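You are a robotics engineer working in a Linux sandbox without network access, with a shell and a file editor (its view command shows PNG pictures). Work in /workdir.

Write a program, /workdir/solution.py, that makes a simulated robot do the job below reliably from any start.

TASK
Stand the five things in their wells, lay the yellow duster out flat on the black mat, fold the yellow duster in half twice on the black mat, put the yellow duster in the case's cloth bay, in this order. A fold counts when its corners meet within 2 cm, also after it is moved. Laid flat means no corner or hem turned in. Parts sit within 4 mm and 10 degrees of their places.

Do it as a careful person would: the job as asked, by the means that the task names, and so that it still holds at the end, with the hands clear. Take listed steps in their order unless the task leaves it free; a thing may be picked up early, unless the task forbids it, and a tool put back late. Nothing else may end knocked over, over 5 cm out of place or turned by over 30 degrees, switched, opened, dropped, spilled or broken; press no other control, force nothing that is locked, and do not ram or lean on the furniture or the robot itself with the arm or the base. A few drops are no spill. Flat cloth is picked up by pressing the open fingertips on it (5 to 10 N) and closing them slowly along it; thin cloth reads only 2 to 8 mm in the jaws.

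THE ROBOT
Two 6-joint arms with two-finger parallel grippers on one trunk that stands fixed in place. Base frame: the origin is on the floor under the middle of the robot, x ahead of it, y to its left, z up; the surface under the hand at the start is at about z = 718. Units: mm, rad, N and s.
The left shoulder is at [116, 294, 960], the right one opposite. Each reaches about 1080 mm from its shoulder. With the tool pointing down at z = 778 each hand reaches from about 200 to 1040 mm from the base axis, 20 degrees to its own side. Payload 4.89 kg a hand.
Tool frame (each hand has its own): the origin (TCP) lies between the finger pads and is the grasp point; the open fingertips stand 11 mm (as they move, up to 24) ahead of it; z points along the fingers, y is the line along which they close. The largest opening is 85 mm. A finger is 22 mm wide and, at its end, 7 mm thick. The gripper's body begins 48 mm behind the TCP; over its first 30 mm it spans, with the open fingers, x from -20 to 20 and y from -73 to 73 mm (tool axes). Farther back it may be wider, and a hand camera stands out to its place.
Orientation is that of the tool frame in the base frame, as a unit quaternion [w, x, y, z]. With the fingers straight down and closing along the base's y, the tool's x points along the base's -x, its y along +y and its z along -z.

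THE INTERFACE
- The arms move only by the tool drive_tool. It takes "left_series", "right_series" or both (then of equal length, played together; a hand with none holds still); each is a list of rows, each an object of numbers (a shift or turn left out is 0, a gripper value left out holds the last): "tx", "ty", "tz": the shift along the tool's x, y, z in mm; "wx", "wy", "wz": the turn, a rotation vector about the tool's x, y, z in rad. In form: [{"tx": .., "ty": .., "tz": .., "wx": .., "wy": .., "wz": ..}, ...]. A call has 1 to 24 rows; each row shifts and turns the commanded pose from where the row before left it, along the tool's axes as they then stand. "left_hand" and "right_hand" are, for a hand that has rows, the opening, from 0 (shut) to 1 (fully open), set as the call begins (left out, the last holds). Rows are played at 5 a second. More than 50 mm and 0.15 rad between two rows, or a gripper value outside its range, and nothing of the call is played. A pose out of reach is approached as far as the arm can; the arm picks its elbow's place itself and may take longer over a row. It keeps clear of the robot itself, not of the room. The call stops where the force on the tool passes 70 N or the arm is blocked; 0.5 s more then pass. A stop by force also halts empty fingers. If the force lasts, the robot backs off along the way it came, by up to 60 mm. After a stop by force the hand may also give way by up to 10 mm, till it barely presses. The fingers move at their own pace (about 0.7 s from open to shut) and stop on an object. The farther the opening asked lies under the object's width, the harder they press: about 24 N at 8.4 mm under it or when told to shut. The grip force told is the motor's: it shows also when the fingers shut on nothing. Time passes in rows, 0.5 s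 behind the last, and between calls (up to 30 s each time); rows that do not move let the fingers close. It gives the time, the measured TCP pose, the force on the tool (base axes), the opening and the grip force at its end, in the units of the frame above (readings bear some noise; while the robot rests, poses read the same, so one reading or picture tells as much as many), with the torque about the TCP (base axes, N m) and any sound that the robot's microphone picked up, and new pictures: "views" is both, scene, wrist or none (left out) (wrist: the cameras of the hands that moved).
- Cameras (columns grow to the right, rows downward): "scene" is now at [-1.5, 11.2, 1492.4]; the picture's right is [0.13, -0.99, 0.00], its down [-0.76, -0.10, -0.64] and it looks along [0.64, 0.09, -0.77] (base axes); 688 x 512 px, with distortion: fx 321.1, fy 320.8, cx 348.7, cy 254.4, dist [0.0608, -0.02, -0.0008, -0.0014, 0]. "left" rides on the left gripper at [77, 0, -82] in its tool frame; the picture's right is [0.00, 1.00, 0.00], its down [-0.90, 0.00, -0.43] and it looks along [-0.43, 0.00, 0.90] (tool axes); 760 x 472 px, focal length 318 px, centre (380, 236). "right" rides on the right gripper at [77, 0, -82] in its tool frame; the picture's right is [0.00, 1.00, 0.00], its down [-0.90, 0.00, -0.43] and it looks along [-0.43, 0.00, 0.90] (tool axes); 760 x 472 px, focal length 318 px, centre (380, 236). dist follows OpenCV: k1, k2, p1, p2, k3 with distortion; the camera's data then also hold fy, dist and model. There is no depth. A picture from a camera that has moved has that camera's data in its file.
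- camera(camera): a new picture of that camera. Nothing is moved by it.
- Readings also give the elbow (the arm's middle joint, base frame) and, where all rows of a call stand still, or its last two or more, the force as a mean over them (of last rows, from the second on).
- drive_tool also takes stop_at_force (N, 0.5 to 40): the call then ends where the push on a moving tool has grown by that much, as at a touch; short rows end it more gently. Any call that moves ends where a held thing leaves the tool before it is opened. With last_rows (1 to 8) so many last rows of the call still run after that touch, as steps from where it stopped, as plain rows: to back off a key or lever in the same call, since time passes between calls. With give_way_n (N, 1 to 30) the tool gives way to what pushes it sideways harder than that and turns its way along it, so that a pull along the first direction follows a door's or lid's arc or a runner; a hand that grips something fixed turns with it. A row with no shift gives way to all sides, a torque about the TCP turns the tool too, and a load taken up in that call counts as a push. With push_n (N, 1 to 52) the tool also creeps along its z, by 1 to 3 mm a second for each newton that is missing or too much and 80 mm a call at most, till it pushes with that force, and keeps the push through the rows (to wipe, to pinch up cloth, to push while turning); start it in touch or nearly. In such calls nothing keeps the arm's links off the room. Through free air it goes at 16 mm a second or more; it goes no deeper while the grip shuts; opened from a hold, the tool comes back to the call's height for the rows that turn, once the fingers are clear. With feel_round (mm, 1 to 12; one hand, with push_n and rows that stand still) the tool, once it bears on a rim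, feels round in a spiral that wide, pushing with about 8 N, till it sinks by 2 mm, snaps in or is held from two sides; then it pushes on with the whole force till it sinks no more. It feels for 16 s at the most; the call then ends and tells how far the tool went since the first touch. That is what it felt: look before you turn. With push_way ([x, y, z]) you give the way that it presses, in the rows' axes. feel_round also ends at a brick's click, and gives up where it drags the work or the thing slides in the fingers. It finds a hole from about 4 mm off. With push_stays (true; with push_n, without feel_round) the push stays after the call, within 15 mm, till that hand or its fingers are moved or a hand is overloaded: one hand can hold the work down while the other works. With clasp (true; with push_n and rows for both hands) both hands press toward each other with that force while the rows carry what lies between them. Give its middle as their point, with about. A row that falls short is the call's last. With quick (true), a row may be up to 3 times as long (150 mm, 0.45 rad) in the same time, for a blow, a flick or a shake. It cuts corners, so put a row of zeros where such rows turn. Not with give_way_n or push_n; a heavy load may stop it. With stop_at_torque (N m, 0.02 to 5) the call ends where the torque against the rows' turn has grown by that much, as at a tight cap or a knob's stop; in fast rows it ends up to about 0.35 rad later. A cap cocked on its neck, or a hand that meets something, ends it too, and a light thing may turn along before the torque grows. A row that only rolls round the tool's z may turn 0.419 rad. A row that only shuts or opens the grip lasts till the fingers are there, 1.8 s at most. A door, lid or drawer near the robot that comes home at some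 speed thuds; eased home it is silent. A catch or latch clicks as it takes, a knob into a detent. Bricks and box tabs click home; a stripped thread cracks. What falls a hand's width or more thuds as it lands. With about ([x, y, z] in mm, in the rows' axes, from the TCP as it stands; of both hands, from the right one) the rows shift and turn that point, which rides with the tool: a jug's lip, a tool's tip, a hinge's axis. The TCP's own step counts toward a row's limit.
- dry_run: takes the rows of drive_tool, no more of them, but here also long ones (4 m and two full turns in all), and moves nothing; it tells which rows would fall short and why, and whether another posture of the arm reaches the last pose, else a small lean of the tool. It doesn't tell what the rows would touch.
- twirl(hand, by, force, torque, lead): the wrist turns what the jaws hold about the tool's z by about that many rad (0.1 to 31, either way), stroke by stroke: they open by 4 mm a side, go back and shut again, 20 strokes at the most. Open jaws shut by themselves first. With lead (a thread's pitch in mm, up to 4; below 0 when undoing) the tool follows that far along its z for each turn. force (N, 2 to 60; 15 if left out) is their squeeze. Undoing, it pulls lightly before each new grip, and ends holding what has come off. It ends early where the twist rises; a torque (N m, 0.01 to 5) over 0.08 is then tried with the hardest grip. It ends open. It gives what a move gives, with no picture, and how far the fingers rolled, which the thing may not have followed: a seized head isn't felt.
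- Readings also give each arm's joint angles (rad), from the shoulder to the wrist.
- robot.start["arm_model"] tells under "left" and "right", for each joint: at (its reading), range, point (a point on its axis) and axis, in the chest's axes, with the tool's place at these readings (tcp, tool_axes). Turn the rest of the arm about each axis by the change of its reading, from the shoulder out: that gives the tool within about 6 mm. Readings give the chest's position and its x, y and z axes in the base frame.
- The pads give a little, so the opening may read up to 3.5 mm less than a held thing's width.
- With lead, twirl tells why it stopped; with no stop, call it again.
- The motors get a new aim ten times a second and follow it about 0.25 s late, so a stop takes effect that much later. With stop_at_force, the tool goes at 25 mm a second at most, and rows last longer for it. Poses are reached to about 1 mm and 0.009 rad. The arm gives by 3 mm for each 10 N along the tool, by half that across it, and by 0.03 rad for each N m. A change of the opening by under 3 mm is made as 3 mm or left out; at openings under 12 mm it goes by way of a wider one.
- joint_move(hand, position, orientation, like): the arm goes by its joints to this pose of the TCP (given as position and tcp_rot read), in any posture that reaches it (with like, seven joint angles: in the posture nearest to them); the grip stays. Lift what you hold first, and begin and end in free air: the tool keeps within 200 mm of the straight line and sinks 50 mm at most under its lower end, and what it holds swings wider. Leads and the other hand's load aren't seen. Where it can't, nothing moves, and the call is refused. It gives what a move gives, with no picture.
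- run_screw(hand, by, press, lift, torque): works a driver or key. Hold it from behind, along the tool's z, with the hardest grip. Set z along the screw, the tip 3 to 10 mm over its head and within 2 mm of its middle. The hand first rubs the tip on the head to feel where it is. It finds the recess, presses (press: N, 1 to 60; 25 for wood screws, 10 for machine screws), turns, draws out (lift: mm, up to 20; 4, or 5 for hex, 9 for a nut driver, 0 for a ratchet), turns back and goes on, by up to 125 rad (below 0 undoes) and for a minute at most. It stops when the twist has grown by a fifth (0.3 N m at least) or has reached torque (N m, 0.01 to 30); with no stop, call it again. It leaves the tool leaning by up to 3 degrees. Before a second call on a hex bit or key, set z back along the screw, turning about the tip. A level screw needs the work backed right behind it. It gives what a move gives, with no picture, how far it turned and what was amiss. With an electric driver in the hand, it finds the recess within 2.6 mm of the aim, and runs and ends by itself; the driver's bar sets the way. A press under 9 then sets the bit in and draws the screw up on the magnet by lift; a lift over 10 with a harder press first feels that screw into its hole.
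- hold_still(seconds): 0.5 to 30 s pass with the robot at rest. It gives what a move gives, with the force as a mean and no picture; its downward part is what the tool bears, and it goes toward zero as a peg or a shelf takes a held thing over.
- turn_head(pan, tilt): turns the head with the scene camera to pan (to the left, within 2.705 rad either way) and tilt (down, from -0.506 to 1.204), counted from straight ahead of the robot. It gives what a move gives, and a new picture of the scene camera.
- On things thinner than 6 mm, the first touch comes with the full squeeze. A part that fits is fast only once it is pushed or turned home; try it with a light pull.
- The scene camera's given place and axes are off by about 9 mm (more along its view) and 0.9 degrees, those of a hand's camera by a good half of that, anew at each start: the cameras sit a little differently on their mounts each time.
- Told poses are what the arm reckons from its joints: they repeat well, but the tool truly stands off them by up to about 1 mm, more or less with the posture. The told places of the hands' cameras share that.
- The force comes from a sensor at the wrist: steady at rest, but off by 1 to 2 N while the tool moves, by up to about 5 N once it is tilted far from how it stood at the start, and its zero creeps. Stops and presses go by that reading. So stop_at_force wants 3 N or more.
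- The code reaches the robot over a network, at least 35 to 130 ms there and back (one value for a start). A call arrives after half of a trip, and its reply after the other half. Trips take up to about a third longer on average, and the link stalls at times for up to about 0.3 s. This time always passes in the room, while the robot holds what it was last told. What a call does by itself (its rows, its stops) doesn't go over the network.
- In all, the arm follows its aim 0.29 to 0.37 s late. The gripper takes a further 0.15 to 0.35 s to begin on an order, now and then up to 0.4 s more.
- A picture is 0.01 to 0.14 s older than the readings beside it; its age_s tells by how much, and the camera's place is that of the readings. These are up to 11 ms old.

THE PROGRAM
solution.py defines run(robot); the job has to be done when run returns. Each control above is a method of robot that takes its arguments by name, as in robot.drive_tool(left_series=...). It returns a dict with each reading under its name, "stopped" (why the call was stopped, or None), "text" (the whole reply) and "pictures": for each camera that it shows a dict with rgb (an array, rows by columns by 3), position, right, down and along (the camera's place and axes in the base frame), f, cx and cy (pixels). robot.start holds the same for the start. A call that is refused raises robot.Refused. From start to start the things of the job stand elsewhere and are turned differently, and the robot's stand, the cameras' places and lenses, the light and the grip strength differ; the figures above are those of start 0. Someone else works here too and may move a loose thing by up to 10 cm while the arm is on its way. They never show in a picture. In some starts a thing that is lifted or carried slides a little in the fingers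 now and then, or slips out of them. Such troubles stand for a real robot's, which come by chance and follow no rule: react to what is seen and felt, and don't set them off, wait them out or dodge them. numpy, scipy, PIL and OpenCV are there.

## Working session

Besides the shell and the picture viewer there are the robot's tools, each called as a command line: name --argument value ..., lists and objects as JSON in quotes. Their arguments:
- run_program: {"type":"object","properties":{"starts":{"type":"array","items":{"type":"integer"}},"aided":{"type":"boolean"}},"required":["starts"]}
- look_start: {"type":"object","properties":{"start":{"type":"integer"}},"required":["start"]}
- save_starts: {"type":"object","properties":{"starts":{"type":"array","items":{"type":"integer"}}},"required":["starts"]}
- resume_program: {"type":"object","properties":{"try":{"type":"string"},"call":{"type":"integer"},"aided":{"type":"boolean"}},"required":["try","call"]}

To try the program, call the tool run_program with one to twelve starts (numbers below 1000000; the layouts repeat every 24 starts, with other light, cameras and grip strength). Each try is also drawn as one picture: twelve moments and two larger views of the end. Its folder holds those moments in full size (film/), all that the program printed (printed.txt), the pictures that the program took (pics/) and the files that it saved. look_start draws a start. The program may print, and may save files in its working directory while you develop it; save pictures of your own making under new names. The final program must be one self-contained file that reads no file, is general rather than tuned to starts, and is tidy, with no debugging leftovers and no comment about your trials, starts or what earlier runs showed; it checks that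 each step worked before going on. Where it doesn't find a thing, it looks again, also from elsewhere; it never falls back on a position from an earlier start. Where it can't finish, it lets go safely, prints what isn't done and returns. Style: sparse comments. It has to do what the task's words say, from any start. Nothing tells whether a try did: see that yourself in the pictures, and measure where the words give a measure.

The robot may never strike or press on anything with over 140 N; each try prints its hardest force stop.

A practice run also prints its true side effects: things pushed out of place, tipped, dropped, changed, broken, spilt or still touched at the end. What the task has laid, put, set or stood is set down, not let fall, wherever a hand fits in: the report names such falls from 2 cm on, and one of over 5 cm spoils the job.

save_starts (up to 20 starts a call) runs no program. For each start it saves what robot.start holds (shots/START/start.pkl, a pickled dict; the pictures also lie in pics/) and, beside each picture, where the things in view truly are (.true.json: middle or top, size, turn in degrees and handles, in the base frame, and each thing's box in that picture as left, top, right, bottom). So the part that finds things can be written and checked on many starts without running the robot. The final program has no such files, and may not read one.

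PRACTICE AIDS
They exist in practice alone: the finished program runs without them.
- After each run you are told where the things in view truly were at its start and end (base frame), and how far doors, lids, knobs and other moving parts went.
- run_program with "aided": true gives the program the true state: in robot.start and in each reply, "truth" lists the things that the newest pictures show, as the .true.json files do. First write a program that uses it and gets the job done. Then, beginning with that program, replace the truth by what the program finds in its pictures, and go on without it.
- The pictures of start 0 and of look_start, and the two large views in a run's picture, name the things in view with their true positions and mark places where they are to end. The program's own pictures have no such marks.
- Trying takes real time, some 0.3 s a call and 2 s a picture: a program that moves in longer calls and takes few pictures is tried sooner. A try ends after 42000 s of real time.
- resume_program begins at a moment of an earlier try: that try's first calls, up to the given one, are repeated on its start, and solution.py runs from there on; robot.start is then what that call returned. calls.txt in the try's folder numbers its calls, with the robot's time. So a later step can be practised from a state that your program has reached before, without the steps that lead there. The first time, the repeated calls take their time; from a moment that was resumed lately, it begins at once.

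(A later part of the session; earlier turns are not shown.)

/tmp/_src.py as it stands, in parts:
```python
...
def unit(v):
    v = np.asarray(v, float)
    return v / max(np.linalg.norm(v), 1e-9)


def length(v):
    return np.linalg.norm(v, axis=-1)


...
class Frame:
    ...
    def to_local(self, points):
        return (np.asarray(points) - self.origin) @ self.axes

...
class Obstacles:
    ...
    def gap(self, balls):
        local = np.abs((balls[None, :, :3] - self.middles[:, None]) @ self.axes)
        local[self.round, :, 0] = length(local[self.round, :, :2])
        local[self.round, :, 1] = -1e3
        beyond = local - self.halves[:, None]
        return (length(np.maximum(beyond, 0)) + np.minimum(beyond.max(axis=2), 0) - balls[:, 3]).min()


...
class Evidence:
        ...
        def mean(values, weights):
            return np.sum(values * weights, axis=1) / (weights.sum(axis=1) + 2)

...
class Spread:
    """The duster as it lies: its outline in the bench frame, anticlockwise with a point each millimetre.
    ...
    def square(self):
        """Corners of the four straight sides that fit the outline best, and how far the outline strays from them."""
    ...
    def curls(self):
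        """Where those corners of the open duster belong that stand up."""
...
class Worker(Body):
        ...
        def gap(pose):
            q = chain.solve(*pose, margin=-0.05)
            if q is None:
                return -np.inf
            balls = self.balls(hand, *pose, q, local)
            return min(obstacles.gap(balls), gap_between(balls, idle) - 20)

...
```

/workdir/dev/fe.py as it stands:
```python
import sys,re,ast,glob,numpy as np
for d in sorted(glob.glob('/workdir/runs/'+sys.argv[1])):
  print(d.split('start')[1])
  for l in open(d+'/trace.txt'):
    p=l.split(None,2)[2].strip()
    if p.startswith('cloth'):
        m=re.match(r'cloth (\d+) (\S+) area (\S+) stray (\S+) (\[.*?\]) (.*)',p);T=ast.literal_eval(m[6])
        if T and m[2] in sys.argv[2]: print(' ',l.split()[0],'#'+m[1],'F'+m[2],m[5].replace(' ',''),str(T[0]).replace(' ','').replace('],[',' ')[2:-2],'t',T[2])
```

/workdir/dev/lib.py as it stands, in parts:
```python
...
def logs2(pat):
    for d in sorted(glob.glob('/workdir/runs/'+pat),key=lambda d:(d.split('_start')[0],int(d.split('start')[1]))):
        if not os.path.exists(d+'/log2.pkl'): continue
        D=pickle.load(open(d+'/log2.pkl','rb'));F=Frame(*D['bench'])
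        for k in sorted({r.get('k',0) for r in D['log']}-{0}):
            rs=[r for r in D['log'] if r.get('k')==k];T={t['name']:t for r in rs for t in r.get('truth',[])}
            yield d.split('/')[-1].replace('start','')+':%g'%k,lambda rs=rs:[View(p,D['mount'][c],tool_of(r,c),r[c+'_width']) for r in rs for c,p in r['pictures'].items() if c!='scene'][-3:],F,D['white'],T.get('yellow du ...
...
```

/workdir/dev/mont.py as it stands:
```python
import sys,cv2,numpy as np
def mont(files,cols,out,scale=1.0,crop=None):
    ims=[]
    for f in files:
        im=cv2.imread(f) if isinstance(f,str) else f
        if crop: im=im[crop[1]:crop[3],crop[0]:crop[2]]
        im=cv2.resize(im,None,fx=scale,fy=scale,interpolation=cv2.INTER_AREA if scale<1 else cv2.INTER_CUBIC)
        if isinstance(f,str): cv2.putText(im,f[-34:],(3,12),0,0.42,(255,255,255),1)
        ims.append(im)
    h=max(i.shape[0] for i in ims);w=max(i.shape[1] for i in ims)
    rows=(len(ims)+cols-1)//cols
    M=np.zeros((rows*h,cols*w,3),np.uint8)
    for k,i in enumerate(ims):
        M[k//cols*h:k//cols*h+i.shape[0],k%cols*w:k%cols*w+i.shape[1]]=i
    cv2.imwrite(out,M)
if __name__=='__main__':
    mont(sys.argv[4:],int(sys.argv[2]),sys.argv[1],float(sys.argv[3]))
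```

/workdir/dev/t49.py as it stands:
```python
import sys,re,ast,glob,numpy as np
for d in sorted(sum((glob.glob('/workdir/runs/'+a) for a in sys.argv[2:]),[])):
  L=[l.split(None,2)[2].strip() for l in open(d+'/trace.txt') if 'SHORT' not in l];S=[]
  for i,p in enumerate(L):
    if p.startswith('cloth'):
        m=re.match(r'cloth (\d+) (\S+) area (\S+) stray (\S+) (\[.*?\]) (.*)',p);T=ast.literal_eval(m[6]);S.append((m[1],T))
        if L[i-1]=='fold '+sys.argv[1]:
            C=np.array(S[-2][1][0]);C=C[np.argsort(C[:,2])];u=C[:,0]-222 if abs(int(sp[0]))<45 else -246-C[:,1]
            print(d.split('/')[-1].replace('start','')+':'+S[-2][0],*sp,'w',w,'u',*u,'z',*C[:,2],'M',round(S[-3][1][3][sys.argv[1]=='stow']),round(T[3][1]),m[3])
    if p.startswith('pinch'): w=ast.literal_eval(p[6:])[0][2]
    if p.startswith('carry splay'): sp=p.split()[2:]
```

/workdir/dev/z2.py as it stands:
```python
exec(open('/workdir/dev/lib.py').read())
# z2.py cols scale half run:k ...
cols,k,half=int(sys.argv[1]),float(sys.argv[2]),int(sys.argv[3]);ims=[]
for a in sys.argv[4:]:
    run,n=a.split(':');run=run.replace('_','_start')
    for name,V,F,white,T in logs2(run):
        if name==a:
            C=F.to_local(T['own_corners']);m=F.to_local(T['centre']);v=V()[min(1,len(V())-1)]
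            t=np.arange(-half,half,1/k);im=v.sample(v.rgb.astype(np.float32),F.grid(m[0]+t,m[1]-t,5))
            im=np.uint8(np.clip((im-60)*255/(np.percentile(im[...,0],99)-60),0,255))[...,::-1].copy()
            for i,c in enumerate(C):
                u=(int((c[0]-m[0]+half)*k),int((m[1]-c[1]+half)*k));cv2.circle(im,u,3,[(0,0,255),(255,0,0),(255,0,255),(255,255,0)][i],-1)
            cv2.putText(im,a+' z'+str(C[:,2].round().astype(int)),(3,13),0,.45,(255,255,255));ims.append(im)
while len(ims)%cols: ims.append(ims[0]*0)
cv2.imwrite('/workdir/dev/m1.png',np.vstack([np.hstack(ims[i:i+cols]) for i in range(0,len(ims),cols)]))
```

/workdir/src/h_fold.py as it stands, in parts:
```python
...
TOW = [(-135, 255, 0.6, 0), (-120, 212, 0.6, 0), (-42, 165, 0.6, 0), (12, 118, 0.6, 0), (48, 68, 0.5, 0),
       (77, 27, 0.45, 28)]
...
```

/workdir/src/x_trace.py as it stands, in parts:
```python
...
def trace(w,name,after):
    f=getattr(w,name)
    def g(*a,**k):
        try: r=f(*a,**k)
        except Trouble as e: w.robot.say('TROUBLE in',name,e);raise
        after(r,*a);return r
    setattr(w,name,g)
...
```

run_program --starts '[4020,4021,4022,4023,4024,4025,4026,4027,4028,4029,4030,4031]' --aided true

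```text
start 4020: the program ran to its end; ended at 744 s after 318 calls; force stops 0; side effects: none; picture: runs/091_start4020/film.png
truly, at the start (base frame, mm): brass slide middle [689.0, 524.0, 757.0], turned 160.0 degrees; fret paste tin middle [795.0, 494.0, 759.0], turned -38.0 degrees; pocket tuner middle [876.0, 707.0, 750.0], turned 89.0 degrees; gloss cleaner bottle middle [718.0, 473.0, 782.0], turned -155.0 degrees; string oil bottle middle [873.0, 590.0, 773.0], turned -28.0 degrees; yellow duster middle [603.0, 87.0, 746.0], its own corners [[544.0, 24.0, 728.0], [609.0, 96.0, 728.0], [712.0, 159.0, 728.0], [607.0, 5.0, 730.0]], 31% lying open; black mat top [588.0, 62.0, 727.0], turned 49.0 degrees; case's cloth bay top [852.0, 315.0, 744.0], turned -131.0 degrees; care case job board middle [855.0, 406.0, 733.0], turned -131.0 degrees; coiled lead middle [878.0, -198.0, 1287.0], turned -131.0 degrees; hand microphone middle [797.0, 814.0, 782.0], turned 52.0 degrees; care case middle [898.0, 368.0, 755.0], turned -131.0 degrees; coiled lead middle [894.0, -332.0, 1137.0], turned -41.0 degrees
truly, at the end (base frame, mm): brass slide middle [938.0, 432.0, 781.0], turned 145.0 degrees; fret paste tin middle [985.0, 486.0, 771.0], turned 180.0 degrees; pocket tuner middle [915.0, 507.0, 774.0], turned 49.0 degrees; gloss cleaner bottle middle [1044.0, 436.0, 794.0], turned -115.0 degrees; string oil bottle middle [998.0, 384.0, 785.0], turned 13.0 degrees; yellow duster middle [852.0, 313.0, 748.0], its own corners [[754.0, 305.0, 745.0], [753.0, 303.0, 754.0], [747.0, 309.0, 750.0], [750.0, 303.0, 747.0]], 26% lying open; black mat top [588.0, 62.0, 727.0], turned 49.0 degrees; case's cloth bay top [852.0, 315.0, 744.0], turned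 -131.0 degrees
truly, parts that move: cassette winder crank turns from 0 (shut) to 360 (open) degrees: -0 at the start, -0 to -0 on the way, -0 at the end
Done: the five things stand in their wells and the duster lies folded in its bay.

start 4021: the program ran to its end; ended at 1407 s after 583 calls; force stops 0; side effects: none; picture: runs/091_start4021/film.png
truly, at the start (base frame, mm): brass slide middle [819.0, 769.0, 769.0], turned 144.0 degrees; fret paste tin middle [664.0, 574.0, 759.0], turned 18.0 degrees; pocket tuner middle [774.0, 643.0, 762.0], turned -24.0 degrees; string oil bottle middle [569.0, 562.0, 761.0], turned -159.0 degrees; yellow duster middle [561.0, 217.0, 746.0], its own corners [[486.0, 166.0, 728.0], [570.0, 226.0, 728.0], [679.0, 254.0, 728.0], [530.0, 159.0, 733.0]], 28% lying open; black mat top [519.0, 210.0, 727.0], turned 44.0 degrees; case's cloth bay top [806.0, 438.0, 744.0], turned -136.0 degrees; coiled lead middle [788.0, -210.0, 1137.0], turned -46.0 degrees; coiled lead middle [784.0, -76.0, 1287.0], turned -136.0 degrees
truly, at the end (base frame, mm): brass slide middle [902.0, 548.0, 781.0], turned 122.0 degrees; fret paste tin middle [953.0, 596.0, 771.0], turned 15.0 degrees; pocket tuner middle [885.0, 622.0, 774.0], turned 43.0 degrees; gloss cleaner bottle middle [1009.0, 541.0, 793.0], turned -63.0 degrees; string oil bottle middle [957.0, 493.0, 785.0], turned 180.0 degrees; yellow duster middle [541.0, 231.0, 730.0], its own corners [[378.0, 299.0, 728.0], [383.0, 292.0, 745.0], [598.0, 66.0, 743.0], [597.0, 70.0, 728.0]], 50% lying open; black mat top [519.0, 210.0, 727.0], turned 44.0 degrees; case's cloth bay top [805.0, 438.0, 744.0], turned -136.0 degrees
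Stopped: the duster won't stay folded. Not done: flatten, fold and stow the duster.

start 4022: the program ran to its end; ended at 686 s after 309 calls; force stops 0; side effects: none; picture: runs/091_start4022/film.png
truly, at the start (base frame, mm): brass slide middle [685.0, 492.0, 740.0], turned 50.0 degrees; fret paste tin middle [902.0, 676.0, 736.0], turned -24.0 degrees; pocket tuner middle [708.0, 426.0, 745.0], turned -50.0 degrees; gloss cleaner bottle middle [602.0, 275.0, 729.0], turned -42.0 degrees; string oil bottle middle [596.0, 395.0, 744.0], turned -109.0 degrees; yellow duster middle [556.0, 22.0, 728.0], its own corners [[504.0, -52.0, 711.0], [566.0, -3.0, 723.0], [670.0, 103.0, 711.0], [574.0, -70.0, 711.0]], 30% lying open; black mat top [593.0, 56.0, 710.0], turned 48.0 degrees; case's cloth bay top [862.0, 305.0, 727.0], turned -132.0 degrees; coiled lead middle [894.0, -343.0, 1120.0], turned -42.0 degrees
truly, at the end (base frame, mm): brass slide middle [950.0, 421.0, 764.0], turned 89.0 degrees; fret paste tin middle [998.0, 474.0, 754.0], turned 42.0 degrees; pocket tuner middle [927.0, 495.0, 757.0], turned -132.0 degrees; gloss cleaner bottle middle [1055.0, 423.0, 777.0], turned 19.0 degrees; string oil bottle middle [1009.0, 372.0, 768.0], turned -120.0 degrees; yellow duster middle [859.0, 306.0, 731.0], its own corners [[760.0, 303.0, 737.0], [754.0, 309.0, 733.0], [755.0, 305.0, 730.0], [757.0, 305.0, 728.0]], 27% lying open; black mat top [593.0, 56.0, 710.0], turned 48.0 degrees; case's cloth bay top [862.0, 305.0, 727.0], turned -132.0 degrees
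truly, parts that move: cassette winder crank turns from 0 (shut) to 360 (open) degrees: -0 at the start, -0 to -0 on the way, -0 at the end
Looking again: something has been moved.
Done: the five things stand in their wells and the duster lies folded in its bay.

start 4023: the program ran to its end; ended at 1669 s after 661 calls; force stops 0; side effects: none; picture: runs/091_start4023/film.png
truly, at the start (base frame, mm): brass slide middle [891.0, 408.0, 763.0], turned -17.0 degrees; fret paste tin middle [1033.0, 489.0, 747.0], turned -138.0 degrees; pocket tuner middle [712.0, 217.0, 756.0], turned 1.0 degrees; gloss cleaner bottle middle [922.0, 521.0, 776.0], turned 57.0 degrees; string oil bottle middle [668.0, 255.0, 767.0], turned -170.0 degrees; yellow duster middle [635.0, -96.0, 738.0], its own corners [[563.0, -152.0, 722.0], [646.0, -70.0, 722.0], [760.0, -38.0, 722.0], [637.0, -181.0, 722.0]], 32% lying open; black mat top [635.0, -56.0, 721.0], turned 47.0 degrees; case's cloth bay top [909.0, 187.0, 738.0], turned -133.0 degrees; care case job board middle [915.0, 278.0, 727.0], turned -133.0 degrees
truly, at the end (base frame, mm): brass slide middle [1000.0, 300.0, 775.0], turned 13.0 degrees; fret paste tin middle [1048.0, 351.0, 765.0], turned -160.0 degrees; pocket tuner middle [979.0, 376.0, 768.0], turned 46.0 degrees; gloss cleaner bottle middle [1106.0, 300.0, 788.0], turned -11.0 degrees; string oil bottle middle [1057.0, 250.0, 779.0], turned -129.0 degrees; yellow duster middle [669.0, -75.0, 734.0], its own corners [[534.0, 75.0, 722.0], [600.0, -58.0, 728.0], [773.0, -253.0, 726.0], [653.0, -77.0, 722.0]], 43% lying open; black mat top [635.0, -56.0, 721.0], turned 47.0 degrees; case's cloth bay top [909.0, 187.0, 738.0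], turned -133.0 degrees
truly, parts that move: cassette winder crank turns from 0 (shut) to 360 (open) degrees: -0 at the start, -0 to -0 on the way, -0 at the end
Stopped: the duster won't lie flat. Not done: flatten, fold and stow the duster.

start 4024: the program ran to its end; ended at 868 s after 340 calls; force stops 0; side effects: none; picture: runs/091_start4024/film.png
truly, at the start (base frame, mm): brass slide middle [856.0, 488.0, 754.0], turned -124.0 degrees; fret paste tin middle [802.0, 425.0, 750.0], turned -43.0 degrees; pocket tuner middle [980.0, 553.0, 747.0], turned 135.0 degrees; gloss cleaner bottle middle [775.0, 327.0, 779.0], turned -57.0 degrees; string oil bottle middle [786.0, 241.0, 770.0], turned 33.0 degrees; yellow duster middle [656.0, -73.0, 742.0], its own corners [[595.0, -119.0, 725.0], [666.0, -56.0, 725.0], [773.0, -25.0, 725.0], [632.0, -144.0, 726.0]], 28% lying open; black mat top [672.0, -58.0, 724.0], turned 48.0 degrees; case's cloth bay top [942.0, 189.0, 741.0], turned -132.0 degrees; care case job board middle [946.0, 280.0, 730.0], turned -132.0 degrees
truly, at the end (base frame, mm): brass slide middle [1030.0, 301.0, 778.0], turned -135.0 degrees; fret paste tin middle [1078.0, 354.0, 768.0], turned 104.0 degrees; pocket tuner middle [1007.0, 375.0, 771.0], turned 48.0 degrees; gloss cleaner bottle middle [1135.0, 302.0, 791.0], turned -48.0 degrees; string oil bottle middle [1089.0, 251.0, 782.0], turned 64.0 degrees; yellow duster middle [938.0, 192.0, 745.0], its own corners [[832.0, 183.0, 745.0], [836.0, 179.0, 744.0], [834.0, 181.0, 742.0], [844.0, 176.0, 749.0]], 26% lying open; black mat top [672.0, -58.0, 724.0], turned 48.0 degrees; case's cloth bay top [940.0, 186.0, 741.0], turned -133.0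 degrees
truly, parts that move: cassette winder crank turns from 0 (shut) to 360 (open) degrees: -0 at the start, -0 to -0 on the way, -0 at the end
Looking again: the tuner slipped from the fingers.
Done: the five things stand in their wells and the duster lies folded in its bay.

start 4025: the program ran to its end; ended at 775 s after 336 calls; force stops 0; side effects: none; picture: runs/091_start4025/film.png
truly, at the start (base frame, mm): brass slide middle [779.0, 551.0, 752.0], turned -147.0 degrees; fret paste tin middle [922.0, 663.0, 743.0], turned -52.0 degrees; pocket tuner middle [1009.0, 586.0, 745.0], turned 62.0 degrees; gloss cleaner bottle middle [799.0, 447.0, 777.0], turned -53.0 degrees; string oil bottle middle [689.0, 276.0, 768.0], turned 177.0 degrees; yellow duster middle [698.0, 50.0, 739.0], its own corners [[658.0, -31.0, 723.0], [695.0, 66.0, 723.0], [793.0, 137.0, 723.0], [730.0, -39.0, 723.0]], 31% lying open; black mat top [650.0, 16.0, 722.0], turned 51.0 degrees; case's cloth bay top [903.0, 281.0, 739.0], turned -129.0 degrees
truly, at the end (base frame, mm): brass slide middle [984.0, 401.0, 776.0], turned -153.0 degrees; fret paste tin middle [1029.0, 457.0, 766.0], turned -102.0 degrees; pocket tuner middle [957.0, 475.0, 769.0], turned 52.0 degrees; gloss cleaner bottle middle [1090.0, 411.0, 789.0], turned -64.0 degrees; string oil bottle middle [1046.0, 356.0, 780.0], turned 176.0 degrees; yellow duster middle [900.0, 281.0, 743.0], its own corners [[797.0, 265.0, 742.0], [800.0, 266.0, 740.0], [804.0, 267.0, 752.0], [799.0, 268.0, 751.0]], 26% lying open; black mat top [650.0, 16.0, 722.0], turned 51.0 degrees; case's cloth bay top [903.0, 281.0, 739.0], turned -129.0 degrees
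truly, parts that move: cassette winder crank turns from 0 (shut) to 360 (open) degrees: -0 at the start, -0 to -0 on the way, -0 at the end
Done: the five things stand in their wells and the duster lies folded in its bay.

start 4026: the program ran to its end; ended at 823 s after 355 calls; force stops 0; side effects: none; picture: runs/091_start4026/film.png
truly, at the start (base frame, mm): brass slide middle [931.0, 609.0, 765.0], turned -31.0 degrees; fret paste tin middle [773.0, 580.0, 755.0], turned -134.0 degrees; pocket tuner middle [758.0, 481.0, 758.0], turned 110.0 degrees; gloss cleaner bottle middle [658.0, 453.0, 777.0], turned -144.0 degrees; string oil bottle middle [719.0, 406.0, 769.0], turned -63.0 degrees; yellow duster middle [637.0, 159.0, 740.0], its own corners [[566.0, 115.0, 724.0], [645.0, 170.0, 724.0], [773.0, 181.0, 724.0], [613.0, 62.0, 724.0]], 32% lying open; black mat top [601.0, 121.0, 723.0], turned 45.0 degrees; case's cloth bay top [883.0, 355.0, 740.0], turned -135.0 degrees; coiled lead middle [881.0, -293.0, 1133.0], turned -45.0 degrees; coiled lead middle [874.0, -159.0, 1283.0], turned -135.0 degrees; care case job board middle [891.0, 446.0, 729.0], turned -135.0 degrees
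truly, at the end (base frame, mm): brass slide middle [977.0, 467.0, 777.0], turned 30.0 degrees; fret paste tin middle [1026.0, 516.0, 767.0], turned -83.0 degrees; pocket tuner middle [958.0, 542.0, 770.0], turned 45.0 degrees; gloss cleaner bottle middle [1083.0, 464.0, 789.0], turned -136.0 degrees; string oil bottle middle [1033.0, 415.0, 781.0], turned -14.0 degrees; yellow duster middle [877.0, 359.0, 744.0], its own corners [[776.0, 359.0, 741.0], [782.0, 351.0, 756.0], [774.0, 355.0, 746.0], [775.0, 356.0, 742.0]], 26% lying open; black mat top [601.0, 121.0, 723.0], turned 45.0 degrees; case's cloth bay top [883.0, 356.0, 740.0], turned -135.0 degrees
truly, parts that move: cassette winder crank turns from 0 (shut) to 360 (open) degrees: -0 at the start, -0 to -0 on the way, -0 at the end
Looking again: the tin was missed.
Done: the five things stand in their wells and the duster lies folded in its bay.

start 4027: the program ran to its end; ended at 947 s after 388 calls; force stops 0; side effects: none; picture: runs/091_start4027/film.png
truly, at the start (base frame, mm): brass slide middle [828.0, 182.0, 756.0], turned -76.0 degrees; fret paste tin middle [875.0, 287.0, 746.0], turned -55.0 degrees; pocket tuner middle [709.0, 140.0, 749.0], turned 137.0 degrees; gloss cleaner bottle middle [1013.0, 349.0, 757.0], turned -85.0 degrees; string oil bottle middle [697.0, 60.0, 760.0], turned 64.0 degrees; yellow duster middle [600.0, -179.0, 730.0], its own corners [[518.0, -243.0, 715.0], [579.0, -145.0, 715.0], [731.0, -124.0, 715.0], [604.0, -278.0, 715.0]], 32% lying open; black mat top [574.0, -197.0, 714.0], turned 39.0 degrees; case's cloth bay top [879.0, 7.0, 731.0], turned -141.0 degrees; care case job board middle [897.0, 96.0, 720.0], turned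 -141.0 degrees; care case middle [933.0, 51.0, 742.0], turned -141.0 degrees; coiled lead middle [815.0, -504.0, 1275.0], turned -141.0 degrees; coiled lead middle [808.0, -638.0, 1125.0], turned -51.0 degrees
truly, at the end (base frame, mm): brass slide middle [984.0, 107.0, 768.0], turned -56.0 degrees; fret paste tin middle [1040.0, 151.0, 758.0], turned -65.0 degrees; pocket tuner middle [973.0, 184.0, 761.0], turned 39.0 degrees; gloss cleaner bottle middle [1089.0, 92.0, 781.0], turned -145.0 degrees; string oil bottle middle [1034.0, 49.0, 772.0], turned 73.0 degrees; yellow duster middle [876.0, 14.0, 736.0], its own corners [[777.0, 18.0, 748.0], [774.0, 20.0, 746.0], [774.0, 11.0, 737.0], [775.0, 12.0, 735.0]], 26% lying open; black mat top [574.0, -197.0, 714.0], turned 39.0 degrees; case's cloth bay top [879.0, 7.0, 731.0], turned -141.0 degrees; coiled lead middle [808.0, -638.0, 1125.0], turned -51.0 degrees; coiled lead middle [815.0, -504.0, 1275.0], turned -141.0 degrees
truly, parts that move: cassette winder crank turns from 0 (shut) to 360 (open) degrees: -0 at the start, -0 to -0 on the way, -0 at the end
Done: the five things stand in their wells and the duster lies folded in its bay.

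start 4028: the program ran to its end; ended at 836 s after 351 calls; force stops 0; side effects: none; picture: runs/091_start4028/film.png
truly, at the start (base frame, mm): brass slide middle [800.0, 314.0, 759.0], turned -4.0 degrees; fret paste tin middle [601.0, 205.0, 745.0], turned 129.0 degrees; pocket tuner middle [958.0, 420.0, 740.0], turned 104.0 degrees; gloss cleaner bottle middle [706.0, 256.0, 771.0], turned 116.0 degrees; string oil bottle middle [832.0, 416.0, 763.0], turned 126.0 degrees; yellow duster middle [593.0, -109.0, 735.0], its own corners [[521.0, -150.0, 718.0], [598.0, -107.0, 718.0], [731.0, -65.0, 718.0], [578.0, -207.0, 718.0]], 30% lying open; black mat top [574.0, -140.0, 717.0], turned 47.0 degrees; case's cloth bay top [848.0, 103.0, 734.0], turned -133.0 degrees; care case job board middle [854.0, 194.0, 723.0], turned -133.0 degrees; coiled lead middle [855.0, -411.0, 1277.0], turned -133.0 degrees; hand microphone middle [811.0, 604.0, 771.0], turned 50.0 degrees; care case middle [896.0, 154.0, 745.0], turned -133.0 degrees; coiled lead middle [867.0, -545.0, 1127.0], turned -43.0 degrees
truly, at the end (base frame, mm): brass slide middle [939.0, 218.0, 771.0], turned -14.0 degrees; fret paste tin middle [987.0, 270.0, 761.0], turned 22.0 degrees; pocket tuner middle [918.0, 293.0, 764.0], turned 47.0 degrees; gloss cleaner bottle middle [1044.0, 218.0, 783.0], turned 106.0 degrees; string oil bottle middle [996.0, 167.0, 775.0], turned 117.0 degrees; yellow duster middle [848.0, 105.0, 737.0], its own corners [[743.0, 99.0, 739.0], [744.0, 98.0, 737.0], [749.0, 102.0, 748.0], [743.0, 106.0, 746.0]], 26% lying open; black mat top [574.0, -140.0, 717.0], turned 47.0 degrees; case's cloth bay top [848.0, 103.0, 734.0], turned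 -133.0 degrees; coiled lead middle [867.0, -545.0, 1127.0], turned -43.0 degrees; plectrum middle [651.0, 733.0, 757.0], turned -95.0 degrees; pick dish middle [663.0, 743.0, 762.0], turned 47.0 degrees; plectrum middle [669.0, 758.0, 757.0], turned -95.0 degrees; coiled lead middle [855.0, -411.0, 1277.0], turned -133.0 degrees
truly, parts that move: cassette winder crank turns from 0 (shut) to 360 (open) degrees: -0 at the start, -0 to -0 on the way, -0 at the end
Done: the five things stand in their wells and the duster lies folded in its bay.

start 4029: the program ran to its end; ended at 729 s after 332 calls; force stops 0; side effects: none; picture: runs/091_start4029/film.png
truly, at the start (base frame, mm): brass slide middle [898.0, 610.0, 765.0], turned -149.0 degrees; fret paste tin middle [603.0, 427.0, 750.0], turned -18.0 degrees; pocket tuner middle [954.0, 676.0, 744.0], turned 29.0 degrees; gloss cleaner bottle middle [793.0, 587.0, 777.0], turned -112.0 degrees; string oil bottle middle [742.0, 537.0, 769.0], turned 43.0 degrees; yellow duster middle [609.0, 66.0, 739.0], its own corners [[575.0, -16.0, 724.0], [602.0, 87.0, 724.0], [706.0, 147.0, 724.0], [647.0, -24.0, 724.0]], 30% lying open; black mat top [605.0, 84.0, 723.0], turned 50.0 degrees; case's cloth bay top [864.0, 343.0, 740.0], turned -130.0 degrees
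truly, at the end (base frame, mm): brass slide middle [947.0, 462.0, 777.0], turned -98.0 degrees; fret paste tin middle [992.0, 517.0, 767.0], turned -121.0 degrees; pocket tuner middle [922.0, 535.0, 770.0], turned -130.0 degrees; gloss cleaner bottle middle [1053.0, 470.0, 789.0], turned -133.0 degrees; string oil bottle middle [1009.0, 416.0, 781.0], turned 23.0 degrees; yellow duster middle [854.0, 346.0, 743.0], its own corners [[752.0, 337.0, 751.0], [752.0, 338.0, 742.0], [756.0, 338.0, 752.0], [751.0, 341.0, 750.0]], 26% lying open; black mat top [605.0, 84.0, 723.0], turned 50.0 degrees; case's cloth bay top [864.0, 343.0, 740.0], turned -130.0 degrees
truly, parts that move: cassette winder crank turns from 0 (shut) to 360 (open) degrees: -0 at the start, -0 to -0 on the way, -0 at the end
Done: the five things stand in their wells and the duster lies folded in its bay.

start 4030: the program ran to its end; ended at 646 s after 303 calls; force stops 0; side effects: none; picture: runs/091_start4030/film.png
truly, at the start (base frame, mm): brass slide middle [817.0, 674.0, 747.0], turned 73.0 degrees; fret paste tin middle [695.0, 428.0, 749.0], turned 113.0 degrees; pocket tuner middle [921.0, 661.0, 752.0], turned 13.0 degrees; gloss cleaner bottle middle [778.0, 503.0, 771.0], turned 126.0 degrees; string oil bottle middle [822.0, 705.0, 731.0], turned 55.0 degrees; yellow duster middle [580.0, 124.0, 735.0], its own corners [[522.0, 69.0, 717.0], [581.0, 136.0, 720.0], [696.0, 191.0, 717.0], [562.0, 54.0, 718.0]], 29% lying open; black mat top [595.0, 128.0, 717.0], turned 45.0 degrees; case's cloth bay top [876.0, 363.0, 734.0], turned -135.0 degrees; coiled lead middle [867.0, -151.0, 1277.0], turned -135.0 degrees; coiled lead middle [874.0,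 -285.0, 1127.0], turned -45.0 degrees
truly, at the end (base frame, mm): brass slide middle [969.0, 475.0, 771.0], turned 32.0 degrees; fret paste tin middle [1019.0, 525.0, 761.0], turned 133.0 degrees; pocket tuner middle [951.0, 548.0, 764.0], turned 45.0 degrees; gloss cleaner bottle middle [1075.0, 471.0, 783.0], turned 126.0 degrees; string oil bottle middle [1027.0, 422.0, 775.0], turned -112.0 degrees; yellow duster middle [875.0, 361.0, 737.0], its own corners [[771.0, 359.0, 738.0], [773.0, 360.0, 736.0], [771.0, 364.0, 734.0], [779.0, 357.0, 742.0]], 26% lying open; black mat top [595.0, 128.0, 717.0], turned 45.0 degrees; case's cloth bay top [876.0, 363.0, 734.0], turned -135.0 degrees
truly, parts that move: cassette winder crank turns from 0 (shut) to 360 (open) degrees: -0 at the start, -0 to -0 on the way, -0 at the end
Done: the five things stand in their wells and the duster lies folded in its bay.

start 4031: the program ran to its end; ended at 982 s after 403 calls; force stops 0; side effects: none; picture: runs/091_start4031/film.png
truly, at the start (base frame, mm): brass slide middle [919.0, 637.0, 756.0], turned -103.0 degrees; fret paste tin middle [827.0, 458.0, 758.0], turned -133.0 degrees; pocket tuner middle [716.0, 440.0, 756.0], turned -35.0 degrees; gloss cleaner bottle middle [802.0, 379.0, 781.0], turned 166.0 degrees; string oil bottle middle [672.0, 343.0, 772.0], turned 108.0 degrees; yellow duster middle [703.0, 11.0, 744.0], its own corners [[655.0, -70.0, 727.0], [714.0, 16.0, 729.0], [798.0, 100.0, 727.0], [701.0, -65.0, 731.0]], 28% lying open; black mat top [646.0, -14.0, 726.0], turned 51.0 degrees; case's cloth bay top [901.0, 249.0, 743.0], turned -129.0 degrees; care case job board middle [899.0, 340.0, 732.0], turned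 -129.0 degrees; care case middle [945.0, 304.0, 754.0], turned -129.0 degrees; hand microphone middle [826.0, 745.0, 781.0], turned 55.0 degrees
truly, at the end (base frame, mm): brass slide middle [982.0, 370.0, 780.0], turned -173.0 degrees; fret paste tin middle [1027.0, 425.0, 770.0], turned -73.0 degrees; pocket tuner middle [956.0, 442.0, 773.0], turned 51.0 degrees; gloss cleaner bottle middle [1088.0, 378.0, 793.0], turned -174.0 degrees; string oil bottle middle [1044.0, 324.0, 784.0], turned 108.0 degrees; yellow duster middle [894.0, 253.0, 747.0], its own corners [[793.0, 237.0, 746.0], [797.0, 236.0, 745.0], [796.0, 235.0, 750.0], [791.0, 234.0, 748.0]], 27% lying open; black mat top [646.0, -14.0, 726.0], turned 51.0 degrees; case's cloth bay top [901.0, 249.0, 743.0], turned -129.0 degrees
truly, parts that move: cassette winder crank turns from 0 (shut) to 360 (open) degrees: -0 at the start, -0 to -0 on the way, -0 at the end
Looking again: something has been moved.
Done: the five things stand in their wells and the duster lies folded in its bay.
```

```bash
cd /workdir; dev/ct.sh '091_*'; echo; python dev/t49.py stow '091*'
```

```text
091_start4020:  #1:31 <2.4>N #2:42 <2.4>W #3:59 <2.4,2.4>S #4:72 <2.4,2.4>S #5:99F0 s3 z8 <2.4,2.4>FOLD #6:51F1 s4 M5 #7:44FN s2 M6 <2.4> aim-1.5AGAIN #8:26F2 s4 M10 #9:23 <4.4>STOW #10:26F2 s6 M10 end t744/1347
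091_start4021:  #1:27 <2.0>N #2:43 <2.4,2.4>W #3:75 <2.4,2.4>S #4:94FN s15 z4PAT1 #5:96FN s14 z0 <2.4,2.4>N #6:99FN s10 z0 <2.4,2.4>W #7:99F0 s8 z1 <2.4,2.4>FOLD #8:51F1 s5 M12 #9:44FN s2 M10 <11.6> aim-24.5AGAIN #10:31FN s28 M186 <7.6>N #11:31 <2.4>N #12:44 <2.4>W #13:44 <2.8,2.0>S #14:44 <2.4>N #15:43 <2.4>W #16:40 <2.4>N #17:44 <2.4,2.0>W #18:57 <1.6,2.4>S #19:97FN s26 z5 <2.4,2.4>N #20:95FN s19 z1PAT1 #21:96FN s21 z1 <2.4,2.4>S #22:96FN s27 z4 <2.4,2.4>N #23:98FN s10 z24PAT3 #24:99F0 s5 z16 <2.4,2.4>FOLD end t1407/2419
091_start4022:  #1:29 <2.3>N #2:71 <2.3,2.3>N #3:98F0 s4 z0 <2.7,2.3>FOLD #4:51F1 s4 M5 #5:44FN s2 M4 <2.7> aim-4.5AGAIN #6:26F2 s3 M8 #7:22 <4.8>STOW #8:25F2 s4 M10 end t686/1211
091_start4023:  #1:32 <2.1>N #2:43 <2.4>W #3:36 <2.4>N #4:35 <2.4>W #5:48 <2.4>N #6:39 <2.4,2.4>S #7:48 <2.4,2.4>N #8:98F0 s7 z3PAT1 #9:98FN s11 z3 <2.4,2.4>S #10:98F0 s9 z6PAT1 #11:99FN s11 z6 <2.4,2.1>N #12:99F0 s6 z5PAT1 #13:99FN s12 z4 <2.1,1.8>W #14:99FN s12 z2PAT1 #15:99FN s13 z2 <2.4,2.4>N #16:101FN s10 z19PAT2 #17:101F0 s6 z18 <2.4,2.4>FOLD #18:52F1 s5 M17 #19:44FN s4 M18 <2.4> aim-10.5AGAIN #20:26F2 s4 M74 #21:23 <3.5>STOW #22:29FN s25 M191 <3.1>W #23:34 #24:29 <5.2>W #25:34 #26:28 <1.8>S #27:44 <2.4>N #28:47 <8.0,2.4>S #29:49 <2.1>N end t1669/2862
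091_start4024:  #1:28 <2.5>N #2:52 <2.9,2.5>W #3:51 <2.5>W #4:53 <2.5,2.2>N #5:98F0 s9 z4 <3.2,3.2>FOLD #6:51F1 s2 M6 #7:44FN s2 M6 <3.6> aim-4.5AGAIN #8:26F2 s3 M15 #9:23 <5.8>STOW #10:25F2 s4 M14 end t868/1517
091_start4025:  #1:30 <2.3>N #2:49 <2.3,2.3>S #3:98FN s9 z5 <2.3,2.1>N #4:100F0 s2 z5 <2.9,2.3>FOLD #5:52F1 s4 M7 #6:44FN s2 M10 <2.9> aim-0.5AGAIN #7:26F2 s4 M13 #8:23 <4.4>STOW #9:25F2 s6 M13 end t775/1346
091_start4026:  #1:32 <2.4>N #2:45 <3.1,2.4>S #3:46 <2.4>W #4:56 <2.4,2.4>S #5:62 <2.4,1.6>S #6:100F0 s7 z10PAT1 #7:100F0 s7 z7 <2.9,2.4>FOLD #8:52F1 s4 M8 #9:44FN s3 M10 <2.9> aim-2.5AGAIN #10:26F2 s3 M14 #11:23 <4.8>STOW #12:25F2 s4 M18 end t823/1503
091_start4027:  #1:32 <2.4>N #2:48 <11.5,2.4>W #3:46 <2.4>W #4:54 <2.1,2.1>N #5:59 <2.8,2.4>W #6:57 <2.4,2.1>W #7:71 <2.4,2.4>N #8:91FN s5 z13 <2.4,2.4>N #9:100F0 s4 z11 <2.4,2.8>FOLD #10:52F1 s5 M6 #11:45FN s4 M8 <2.8> aim-7.5AGAIN #12:26F2 s6 M17 #13:23 <4.9>STOW #14:26F2 s7 M14 end t947/1670
091_start4028:  #1:30 <2.2>N #2:54 <2.2>W #3:62 <1.9,3.0>S #4:62 <2.2,1.9>S #5:75 <2.2,11.1>W #6:91 <3.0,2.2>S #7:99F0 s3 z4 <3.0,3.0>FOLD #8:51F1 s4 M5 #9:44FN s3 M6 <3.3> aim-4.5AGAIN #10:26F2 s4 M12 #11:22 <5.2>STOW #12:25F2 s5 M13 end t836/1535
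091_start4029:  #1:30 <2.4>N #2:51 <4.9,2.4>S #3:53 <2.4,2.4>S #4:98F0 s5 z14 <2.4,2.4>FOLD #5:50F1 s5 M10 #6:44FN s4 M10 <2.8> aim-3.5AGAIN #7:26F2 s5 M13 #8:22 <4.9>STOW #9:25F2 s4 M11 end t729/1251
091_start4030:  #1:29 <1.7>N #2:49 <2.5,2.5>W #3:99F0 s4 z0 <2.5,2.5>FOLD #4:51F1 s5 M10 #5:44FN s6 M9 <2.8> aim7.5AGAIN #6:26F2 s8 M9 #7:23 <4.5>STOW #8:24F2 s4 M13 end t646/1162
091_start4031:  #1:28 <2.3>N #2:45 <2.0>W #3:29 <2.3>N #4:60 <2.3>W #5:52 <2.0,2.9>S #6:51 <2.3,2.0>S #7:50 <2.3,2.3>N #8:90 <2.9,2.3>S #9:99F0 s8 z2 <2.3,2.3>FOLD #10:51F1 s4 M8 #11:44FN s2 M11 <2.3> aim-4.5AGAIN #12:27F2 s5 M10 #13:23 <4.8>STOW #14:25F2 s4 M7 end t982/1736
091_4020:9 1 0 w 4.4 u 31 40 35 36 z -8 -8 -8 1 M 10 10 0.260
091_4022:7 2 0 w 4.8 u 34 38 40 36 z -18 -17 -12 -7 M 8 10 0.256
091_4023:21 1 0 w 3.5 u 33 34 43 -31 z -11 0 4 10 M 74 191 0.299
091_4024:9 -89 23 w 5.8 u 32 39 35 30 z -16 -13 -11 -3 M 15 14 0.255
091_4025:8 -1 0 w 4.4 u 38 35 42 37 z -18 -18 -4 -1 M 13 13 0.257
091_4026:11 0 0 w 4.8 u 36 39 37 39 z -18 -16 -16 3 M 14 18 0.255
091_4027:13 -90 23 w 4.9 u 28 35 39 37 z -12 -7 6 9 M 17 14 0.262
091_4028:11 -89 11 w 5.2 u 33 38 42 37 z -14 -11 -1 2 M 12 13 0.258
091_4029:8 0 0 w 4.9 u 36 39 41 38 z -16 -8 -3 -1 M 13 11 0.256
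091_4030:7 -2 0 w 4.5 u 37 37 45 37 z -13 -12 -4 0 M 9 13 0.249
091_4031:13 -2 0 w 4.8 u 24 30 36 36 z -21 -20 -18 -9 M 10 7 0.257
```

```bash
cd /workdir
python dev/fe.py '091_start402[13]' 01None | awk '/^4/||/#(8|9|10|11|12|13|17|18|19|20) /' | cut -c1-130 | sed -n '1,4p;12,30p'; python dev/z2.py 6 0.52 200 091_4023:8 091_4023:9 091_4023:10 091_4023:11 091_4023:12 091_4023:13 091_4023:16 091_4023:17 091_4023:18 091_4023:20 091_4021:9 091_4021:10
```

```text
4021
  253 #8 F1 [158,320,158,316] 48,158,12 45,-149,1 43,-161,0 41,151,9 t 13
  272 #9 FNone [274,158,274,157] -8,38,12 -7,-262,-19 -10,-261,-28 -14,31,9 t 12
  297 #10 FNone [183,230,154,163] 2,-20,0 -11,12,17 38,-167,0 -19,0,10 t 26
4023
  260 #8 F0 [312,312,310,310] -153,-144,1 -144,156,3 161,166,1 155,-145,1 t 17
  274 #9 FNone [314,310,313,311] -162,-135,1 -149,150,1 152,177,3 146,-134,1 t 16
  294 #10 F0 [311,311,316,311] -149,-188,2 -148,123,1 164,125,6 150,-174,1 t 15
  308 #11 FNone [312,314,315,310] -149,-188,2 -148,123,1 164,125,6 143,-173,1 t 10
  328 #12 F0 [313,313,316,310] -162,-151,1 -153,150,2 155,158,5 149,-149,1 t 16
  342 #13 FNone [314,315,316,311] -172,-140,1 -161,144,1 144,172,4 139,-136,1 t 15
  416 #17 F0 [319,319,312,316] -158,168,4 -149,-139,13 168,-136,6 148,168,18 t 18
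  437 #18 F1 [321,162,318,159] -158,-45,2 -152,-42,18 162,-44,9 158,-39,1 t 18
  454 #19 FNone [276,162,276,157] -68,-32,2 -62,-30,18 246,-38,-9 233,-30,-17 t 18
```

View /workdir/dev/m1.png

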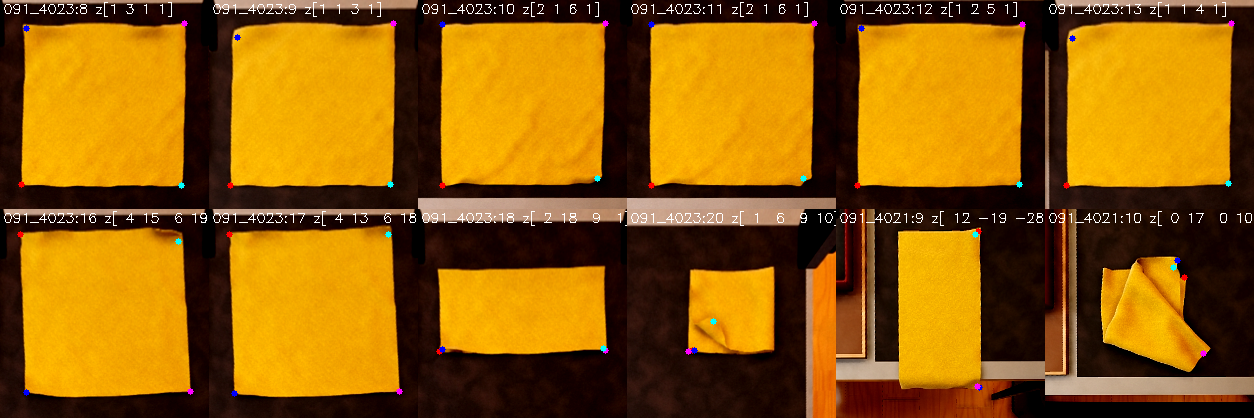

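```bash
cd /workdir/dev && cat ../src/b_view.py | sed -n 1,75p; cat t52.py
```

```text
# ---------------------------------------------------------------- pictures

class View:
    """One picture. mount is the camera's small shift and turn from its told place; tool is its hand's pose."""

    def __init__(self, picture, mount=np.zeros(6), tool=None, opening=85.0):
        self.rgb = np.asarray(picture["rgb"])
        self.told_place = np.array(picture["position"], float)
        self.told_axes = np.column_stack([picture["right"], picture["down"], picture["along"]])
        self.focal = np.array([picture["f"], picture.get("fy", picture["f"])])
        self.centre = np.array([picture["cx"], picture["cy"]]) - 0.5
        self.dist = picture.get("dist")
        self.tool, self.opening = tool, opening
        self.smooth = cv2.GaussianBlur(self.rgb.astype(np.float32), (0, 0), 0.8)
        self.grey = self.smooth.mean(axis=2)
        self.remount(mount)

    def remount(self, mount):
        self.mount = mount
        self.place = self.told_place + self.told_axes @ mount[:3]
        self.axes = self.told_axes @ turn(mount[3:])
        self.__dict__.pop("clear", None)

    def clear(self):
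        """The part of the picture that the hand doesn't hide."""
        clear = np.pad(np.ones(np.array(self.grey.shape) - 4, bool), 2)
        half, tip = self.opening / 2, tip_reach(self.opening)
        sections = [(12, half - 0.5, half + 8.5, tip + 0.5), (12, half - 0.5, half + 14, tip - 8),
                    (12, half - 0.5, half + 18, tip - 36), (20, half - 1, half + 34, tip - 50), (20, 0, 75, -75)]
        for (first, second), side in itertools.product(zip(sections, sections[1:]), (-1, 1) if self.tool else ()):
            corners = [(x, side * y, z) for w, *ys, z in (first, second) for x in (-w, w) for y in ys]
            clear &= ~self.shadow(self.tool[0] + corners @ self.tool[1].T)
        if self.tool:
            clear[int(self.project(self.tool[0] + self.tool[1] @ [38, 0, -61])[1]):] = False
        return clear

    def shadow(self, points):
        """The part of the picture that a convex body with these corners covers."""
        mask = np.zeros(self.grey.shape, np.uint8)
        cv2.fillConvexPoly(mask, cv2.convexHull(np.int32(np.clip(self.project(points), -3e3, 3e3).round())), 1)
        return mask > 0

    def project(self, points):
        local = (np.asarray(points) - self.place) @ self.axes
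        flat = local[..., :2] / np.maximum(local[..., 2:], 1e-3)
        if self.dist is not None:
            k1, k2, p1, p2, k3 = self.dist
            x, y = np.clip(flat[..., 0], -9, 9), np.clip(flat[..., 1], -9, 9)
            r2 = np.minimum(x * x + y * y, 2.0)
            gain = 1 + r2 * (k1 + r2 * (k2 + r2 * k3))
            flat = np.stack([x * gain + 2 * p1 * x * y + p2 * (r2 + 2 * x * x),
                             y * gain + 2 * p2 * x * y + p1 * (r2 + 2 * y * y)], axis=-1)
        return flat * self.focal + self.centre

    def scale(self, point):
        """Pixels per mm at a point."""
        return self.focal[0] / max((point - self.place) @ self.axes[:, 2], 60)

    def rays(self, pixels):
        flat = (np.asarray(pixels, float) - self.centre) / self.focal
        return np.concatenate([flat, np.ones_like(flat[..., :1])], axis=-1) @ self.axes.T

    def on_level(self, pixels, z):
        rays = self.rays(pixels)
        return self.place + rays * (z - self.place[2]) / np.minimum(rays[..., 2:], -1e-3)

    def sample(self, image, points):
        """Values of an image of this view at points of the room; 0 outside the picture."""
        pixels = np.clip(self.project(points), -9, 9999).astype(np.float32)
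        grid = pixels.reshape(-1, pixels.shape[-2], 2)
        values = cv2.remap(np.asarray(image, np.float32), grid, None, cv2.INTER_LINEAR)
        return values.reshape(pixels.shape[:-1] + image.shape[2:])
exec(open('/workdir/dev/lib.py').read())
C=pickle.load(open('/tmp/pk.pkl','rb'));o=[]
for n,(S,K,bay) in C.items():
    Q,stray=S.square()
    if stray<12 and S.share>.21 and bay:
        D=K[:,None]-K;o.append((round(length(D).max()),round(length(D[...,:2]).max()),n,round(stray),[(S.relief>t).sum() for t in(.8,1.3)]))
for x in sorted(o): print(*x[:4],*x[4],end=' | ')
```

```bash
cd /workdir/dev && cat > t56.py <<'E'
exec(open('/workdir/dev/lib.py').read())
import re
# cache near-flat states and packets
out={}
for pat in sys.argv[2:]:
  for d in sorted(glob.glob('/workdir/runs/'+pat)):
    if not os.path.exists(d+'/log2.pkl'): continue
    A={m[0]:(m[1],float(m[2]),float(m[3])) for m in re.findall(r'cloth (\d+) (\S+) area (\S+) stray (\S+)',open(d+'/trace.txt').read())}
    for name,V,F,white,T in logs2(d.split('/')[-1]):
        a=A.get(name.split(':')[1])
        if a and T and(a[1]>.93 and a[2]<24 or .2<a[1]<.3 and a[2]<18 and F.to_local(T['own_corners'])[:,2].min()>-1):
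            v=V();bay=F.to_local(T['centre'])[0]<130;S=Spread(v,F,white,20 if bay else 3);S.relief=S.relief.astype(np.float16)
            out[name]=(S,F.to_local(T['own_corners']),T['top_z']-F.origin[2],bay,[x.mount for x in v])
pickle.dump(out,open('/tmp/st%s.pkl'%sys.argv[1],'wb'));print(len(out))
E
(python t56.py a '073*' '079*' '086*' '087*' & python t56.py b '088*' '089*' '091*'; wait)
cat > t57.py <<'E'
exec(open('/workdir/dev/lib.py').read())
C={}
for f in glob.glob('/tmp/st?.pkl'): C.update(pickle.load(open(f,'rb')))
for n,(S,K,top,bay,_) in sorted(C.items()):
    Q,stray=S.square()
    for c in S.curls():
        k=length(K-c).argmin();u=unit(c-S.middle);r,i=n.split(':');N=C.get('%s:%d'%(r,int(i)+1));gap=length(S.ring-c)
        s='%s s%.0f gap%.0f r%.1f in%.0f z%.0f'%(n,stray,gap.min(),S.raised[gap<gap.min()+12].mean(),(c-K[k])@u,K[k,2])
        if N and length(N[0].middle-S.middle)<25:
            c2=min(N[0].square()[0],key=lambda q:length(q-c));s+=' > gap%.0f in%.0f z%.0f'%(length(N[0].ring-c2).min(),(c2-N[1][k])@u,N[1][k,2])
        print(s)
E
python t57.py
```

```text
99
141
073_11:24 s14 gap14 r7.6 in28 z23 > gap19 in33 z22
073_11:25 s19 gap19 r6.2 in33 z22 > gap2 in238 z0
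073_11:26 s6 gap4 r8.2 in9 z17
073_11:4 s7 gap7 r7.4 in13 z16
073_3007:6 s8 gap4 r6.7 in7 z16
073_3008:21 s6 gap6 r7.8 in11 z25
073_3008:5 s8 gap8 r5.1 in14 z15
073_3009:25 s9 gap9 r8.5 in7 z2
073_3009:5 s19 gap19 r5.9 in51 z1 > gap3 in223 z2
073_3009:6 s5 gap5 r4.8 in5 z2
079_19:17 s9 gap7 r6.2 in9 z17 > gap3 in4 z10
079_19:20 s7 gap3 r6.5 in4 z10 > gap3 in5 z9
079_19:20 s7 gap7 r5.3 in7 z0 > gap4 in3 z0
079_19:5 s5 gap4 r7.1 in6 z19 > gap0 in2 z12
079_3006:8 s7 gap2 r8.2 in2 z7 > gap2 in-1 z1
086_4001:6 s3 gap1 r6.9 in6 z10 > gap1 in4 z7
086_4003:8 s9 gap2 r6.8 in3 z13 > gap1 in2 z11
086_4003:8 s9 gap9 r8.4 in10 z24 > gap1 in0 z12
086_4003:8 s9 gap5 r8.1 in9 z20 > gap0 in2 z13
086_4005:5 s14 gap14 r9.1 in29 z1 > gap6 in16 z1
087_4006:18 s8 gap4 r5.5 in8 z17 > gap3 in6 z14
087_4007:12 s6 gap5 r6.7 in8 z14 > gap5 in7 z13
087_4007:13 s6 gap5 r6.1 in7 z13
087_4009:16 s17 gap5 r4.4 in10 z14 > gap3 in5 z9
087_4009:16 s17 gap17 r5.0 in34 z1 > gap20 in39 z1
087_4009:18 s13 gap13 r7.5 in28 z1 > gap20 in40 z1
087_4009:20 s15 gap15 r4.3 in38 z1 > gap20 in41 z2
087_4009:22 s21 gap5 r6.8 in7 z16 > gap2 in3 z10
087_4009:24 s6 gap6 r4.5 in12 z17 > gap0 in3 z14
088_4006:4 s7 gap4 r6.6 in3 z1 > gap2 in-1 z1
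088_4011:3 s5 gap5 r5.0 in-4 z13 > gap1 in-2 z4
088_4013:6 s20 gap20 r7.2 in34 z1 > gap23 in53 z1
088_4013:7 s23 gap23 r4.9 in53 z1
089_4015:16 s10 gap6 r6.6 in7 z1 > gap2 in0 z1
089_4015:16 s10 gap10 r6.6 in13 z19 > gap4 in7 z15
089_4015:16 s10 gap9 r4.6 in6 z1 > gap4 in1 z1
089_4015:17 s4 gap4 r6.3 in7 z15
089_4016:10 s5 gap4 r6.0 in5 z11
089_4016:6 s11 gap11 r7.9 in13 z15 > gap6 in8 z12
089_4016:7 s6 gap6 r6.2 in8 z12
089_4016:9 s5 gap4 r6.4 in6 z12 > gap4 in5 z11
091_4021:20 s19 gap19 r6.7 in50 z0 > gap21 in54 z0
091_4021:21 s21 gap21 r5.1 in54 z0
091_4021:23 s10 gap3 r6.7 in4 z15
091_4021:23 s10 gap9 r5.7 in21 z16
091_4021:23 s10 gap10 r12.3 in10 z24
091_4021:24 s5 gap5 r7.3 in11 z16
091_4021:24 s5 gap3 r8.9 in3 z14
091_4021:4 s15 gap3 r10.0 in-3 z4 > gap2 in-4 z0
091_4023:10 s9 gap9 r6.0 in11 z1 > gap11 in20 z1
091_4023:12 s6 gap6 r8.9 in10 z2 > gap12 in26 z1
091_4023:14 s12 gap12 r7.2 in27 z1 > gap13 in27 z1
091_4023:16 s10 gap10 r8.4 in22 z19 > gap5 in13 z18
091_4023:16 s10 gap7 r6.8 in9 z15 > gap6 in6 z13
091_4023:17 s6 gap5 r8.1 in13 z18
091_4023:17 s6 gap6 r5.9 in6 z13
091_4023:8 s7 gap5 r9.2 in8 z3 > gap11 in25 z1
091_4026:6 s7 gap4 r5.4 in6 z10 > gap3 in5 z7
```

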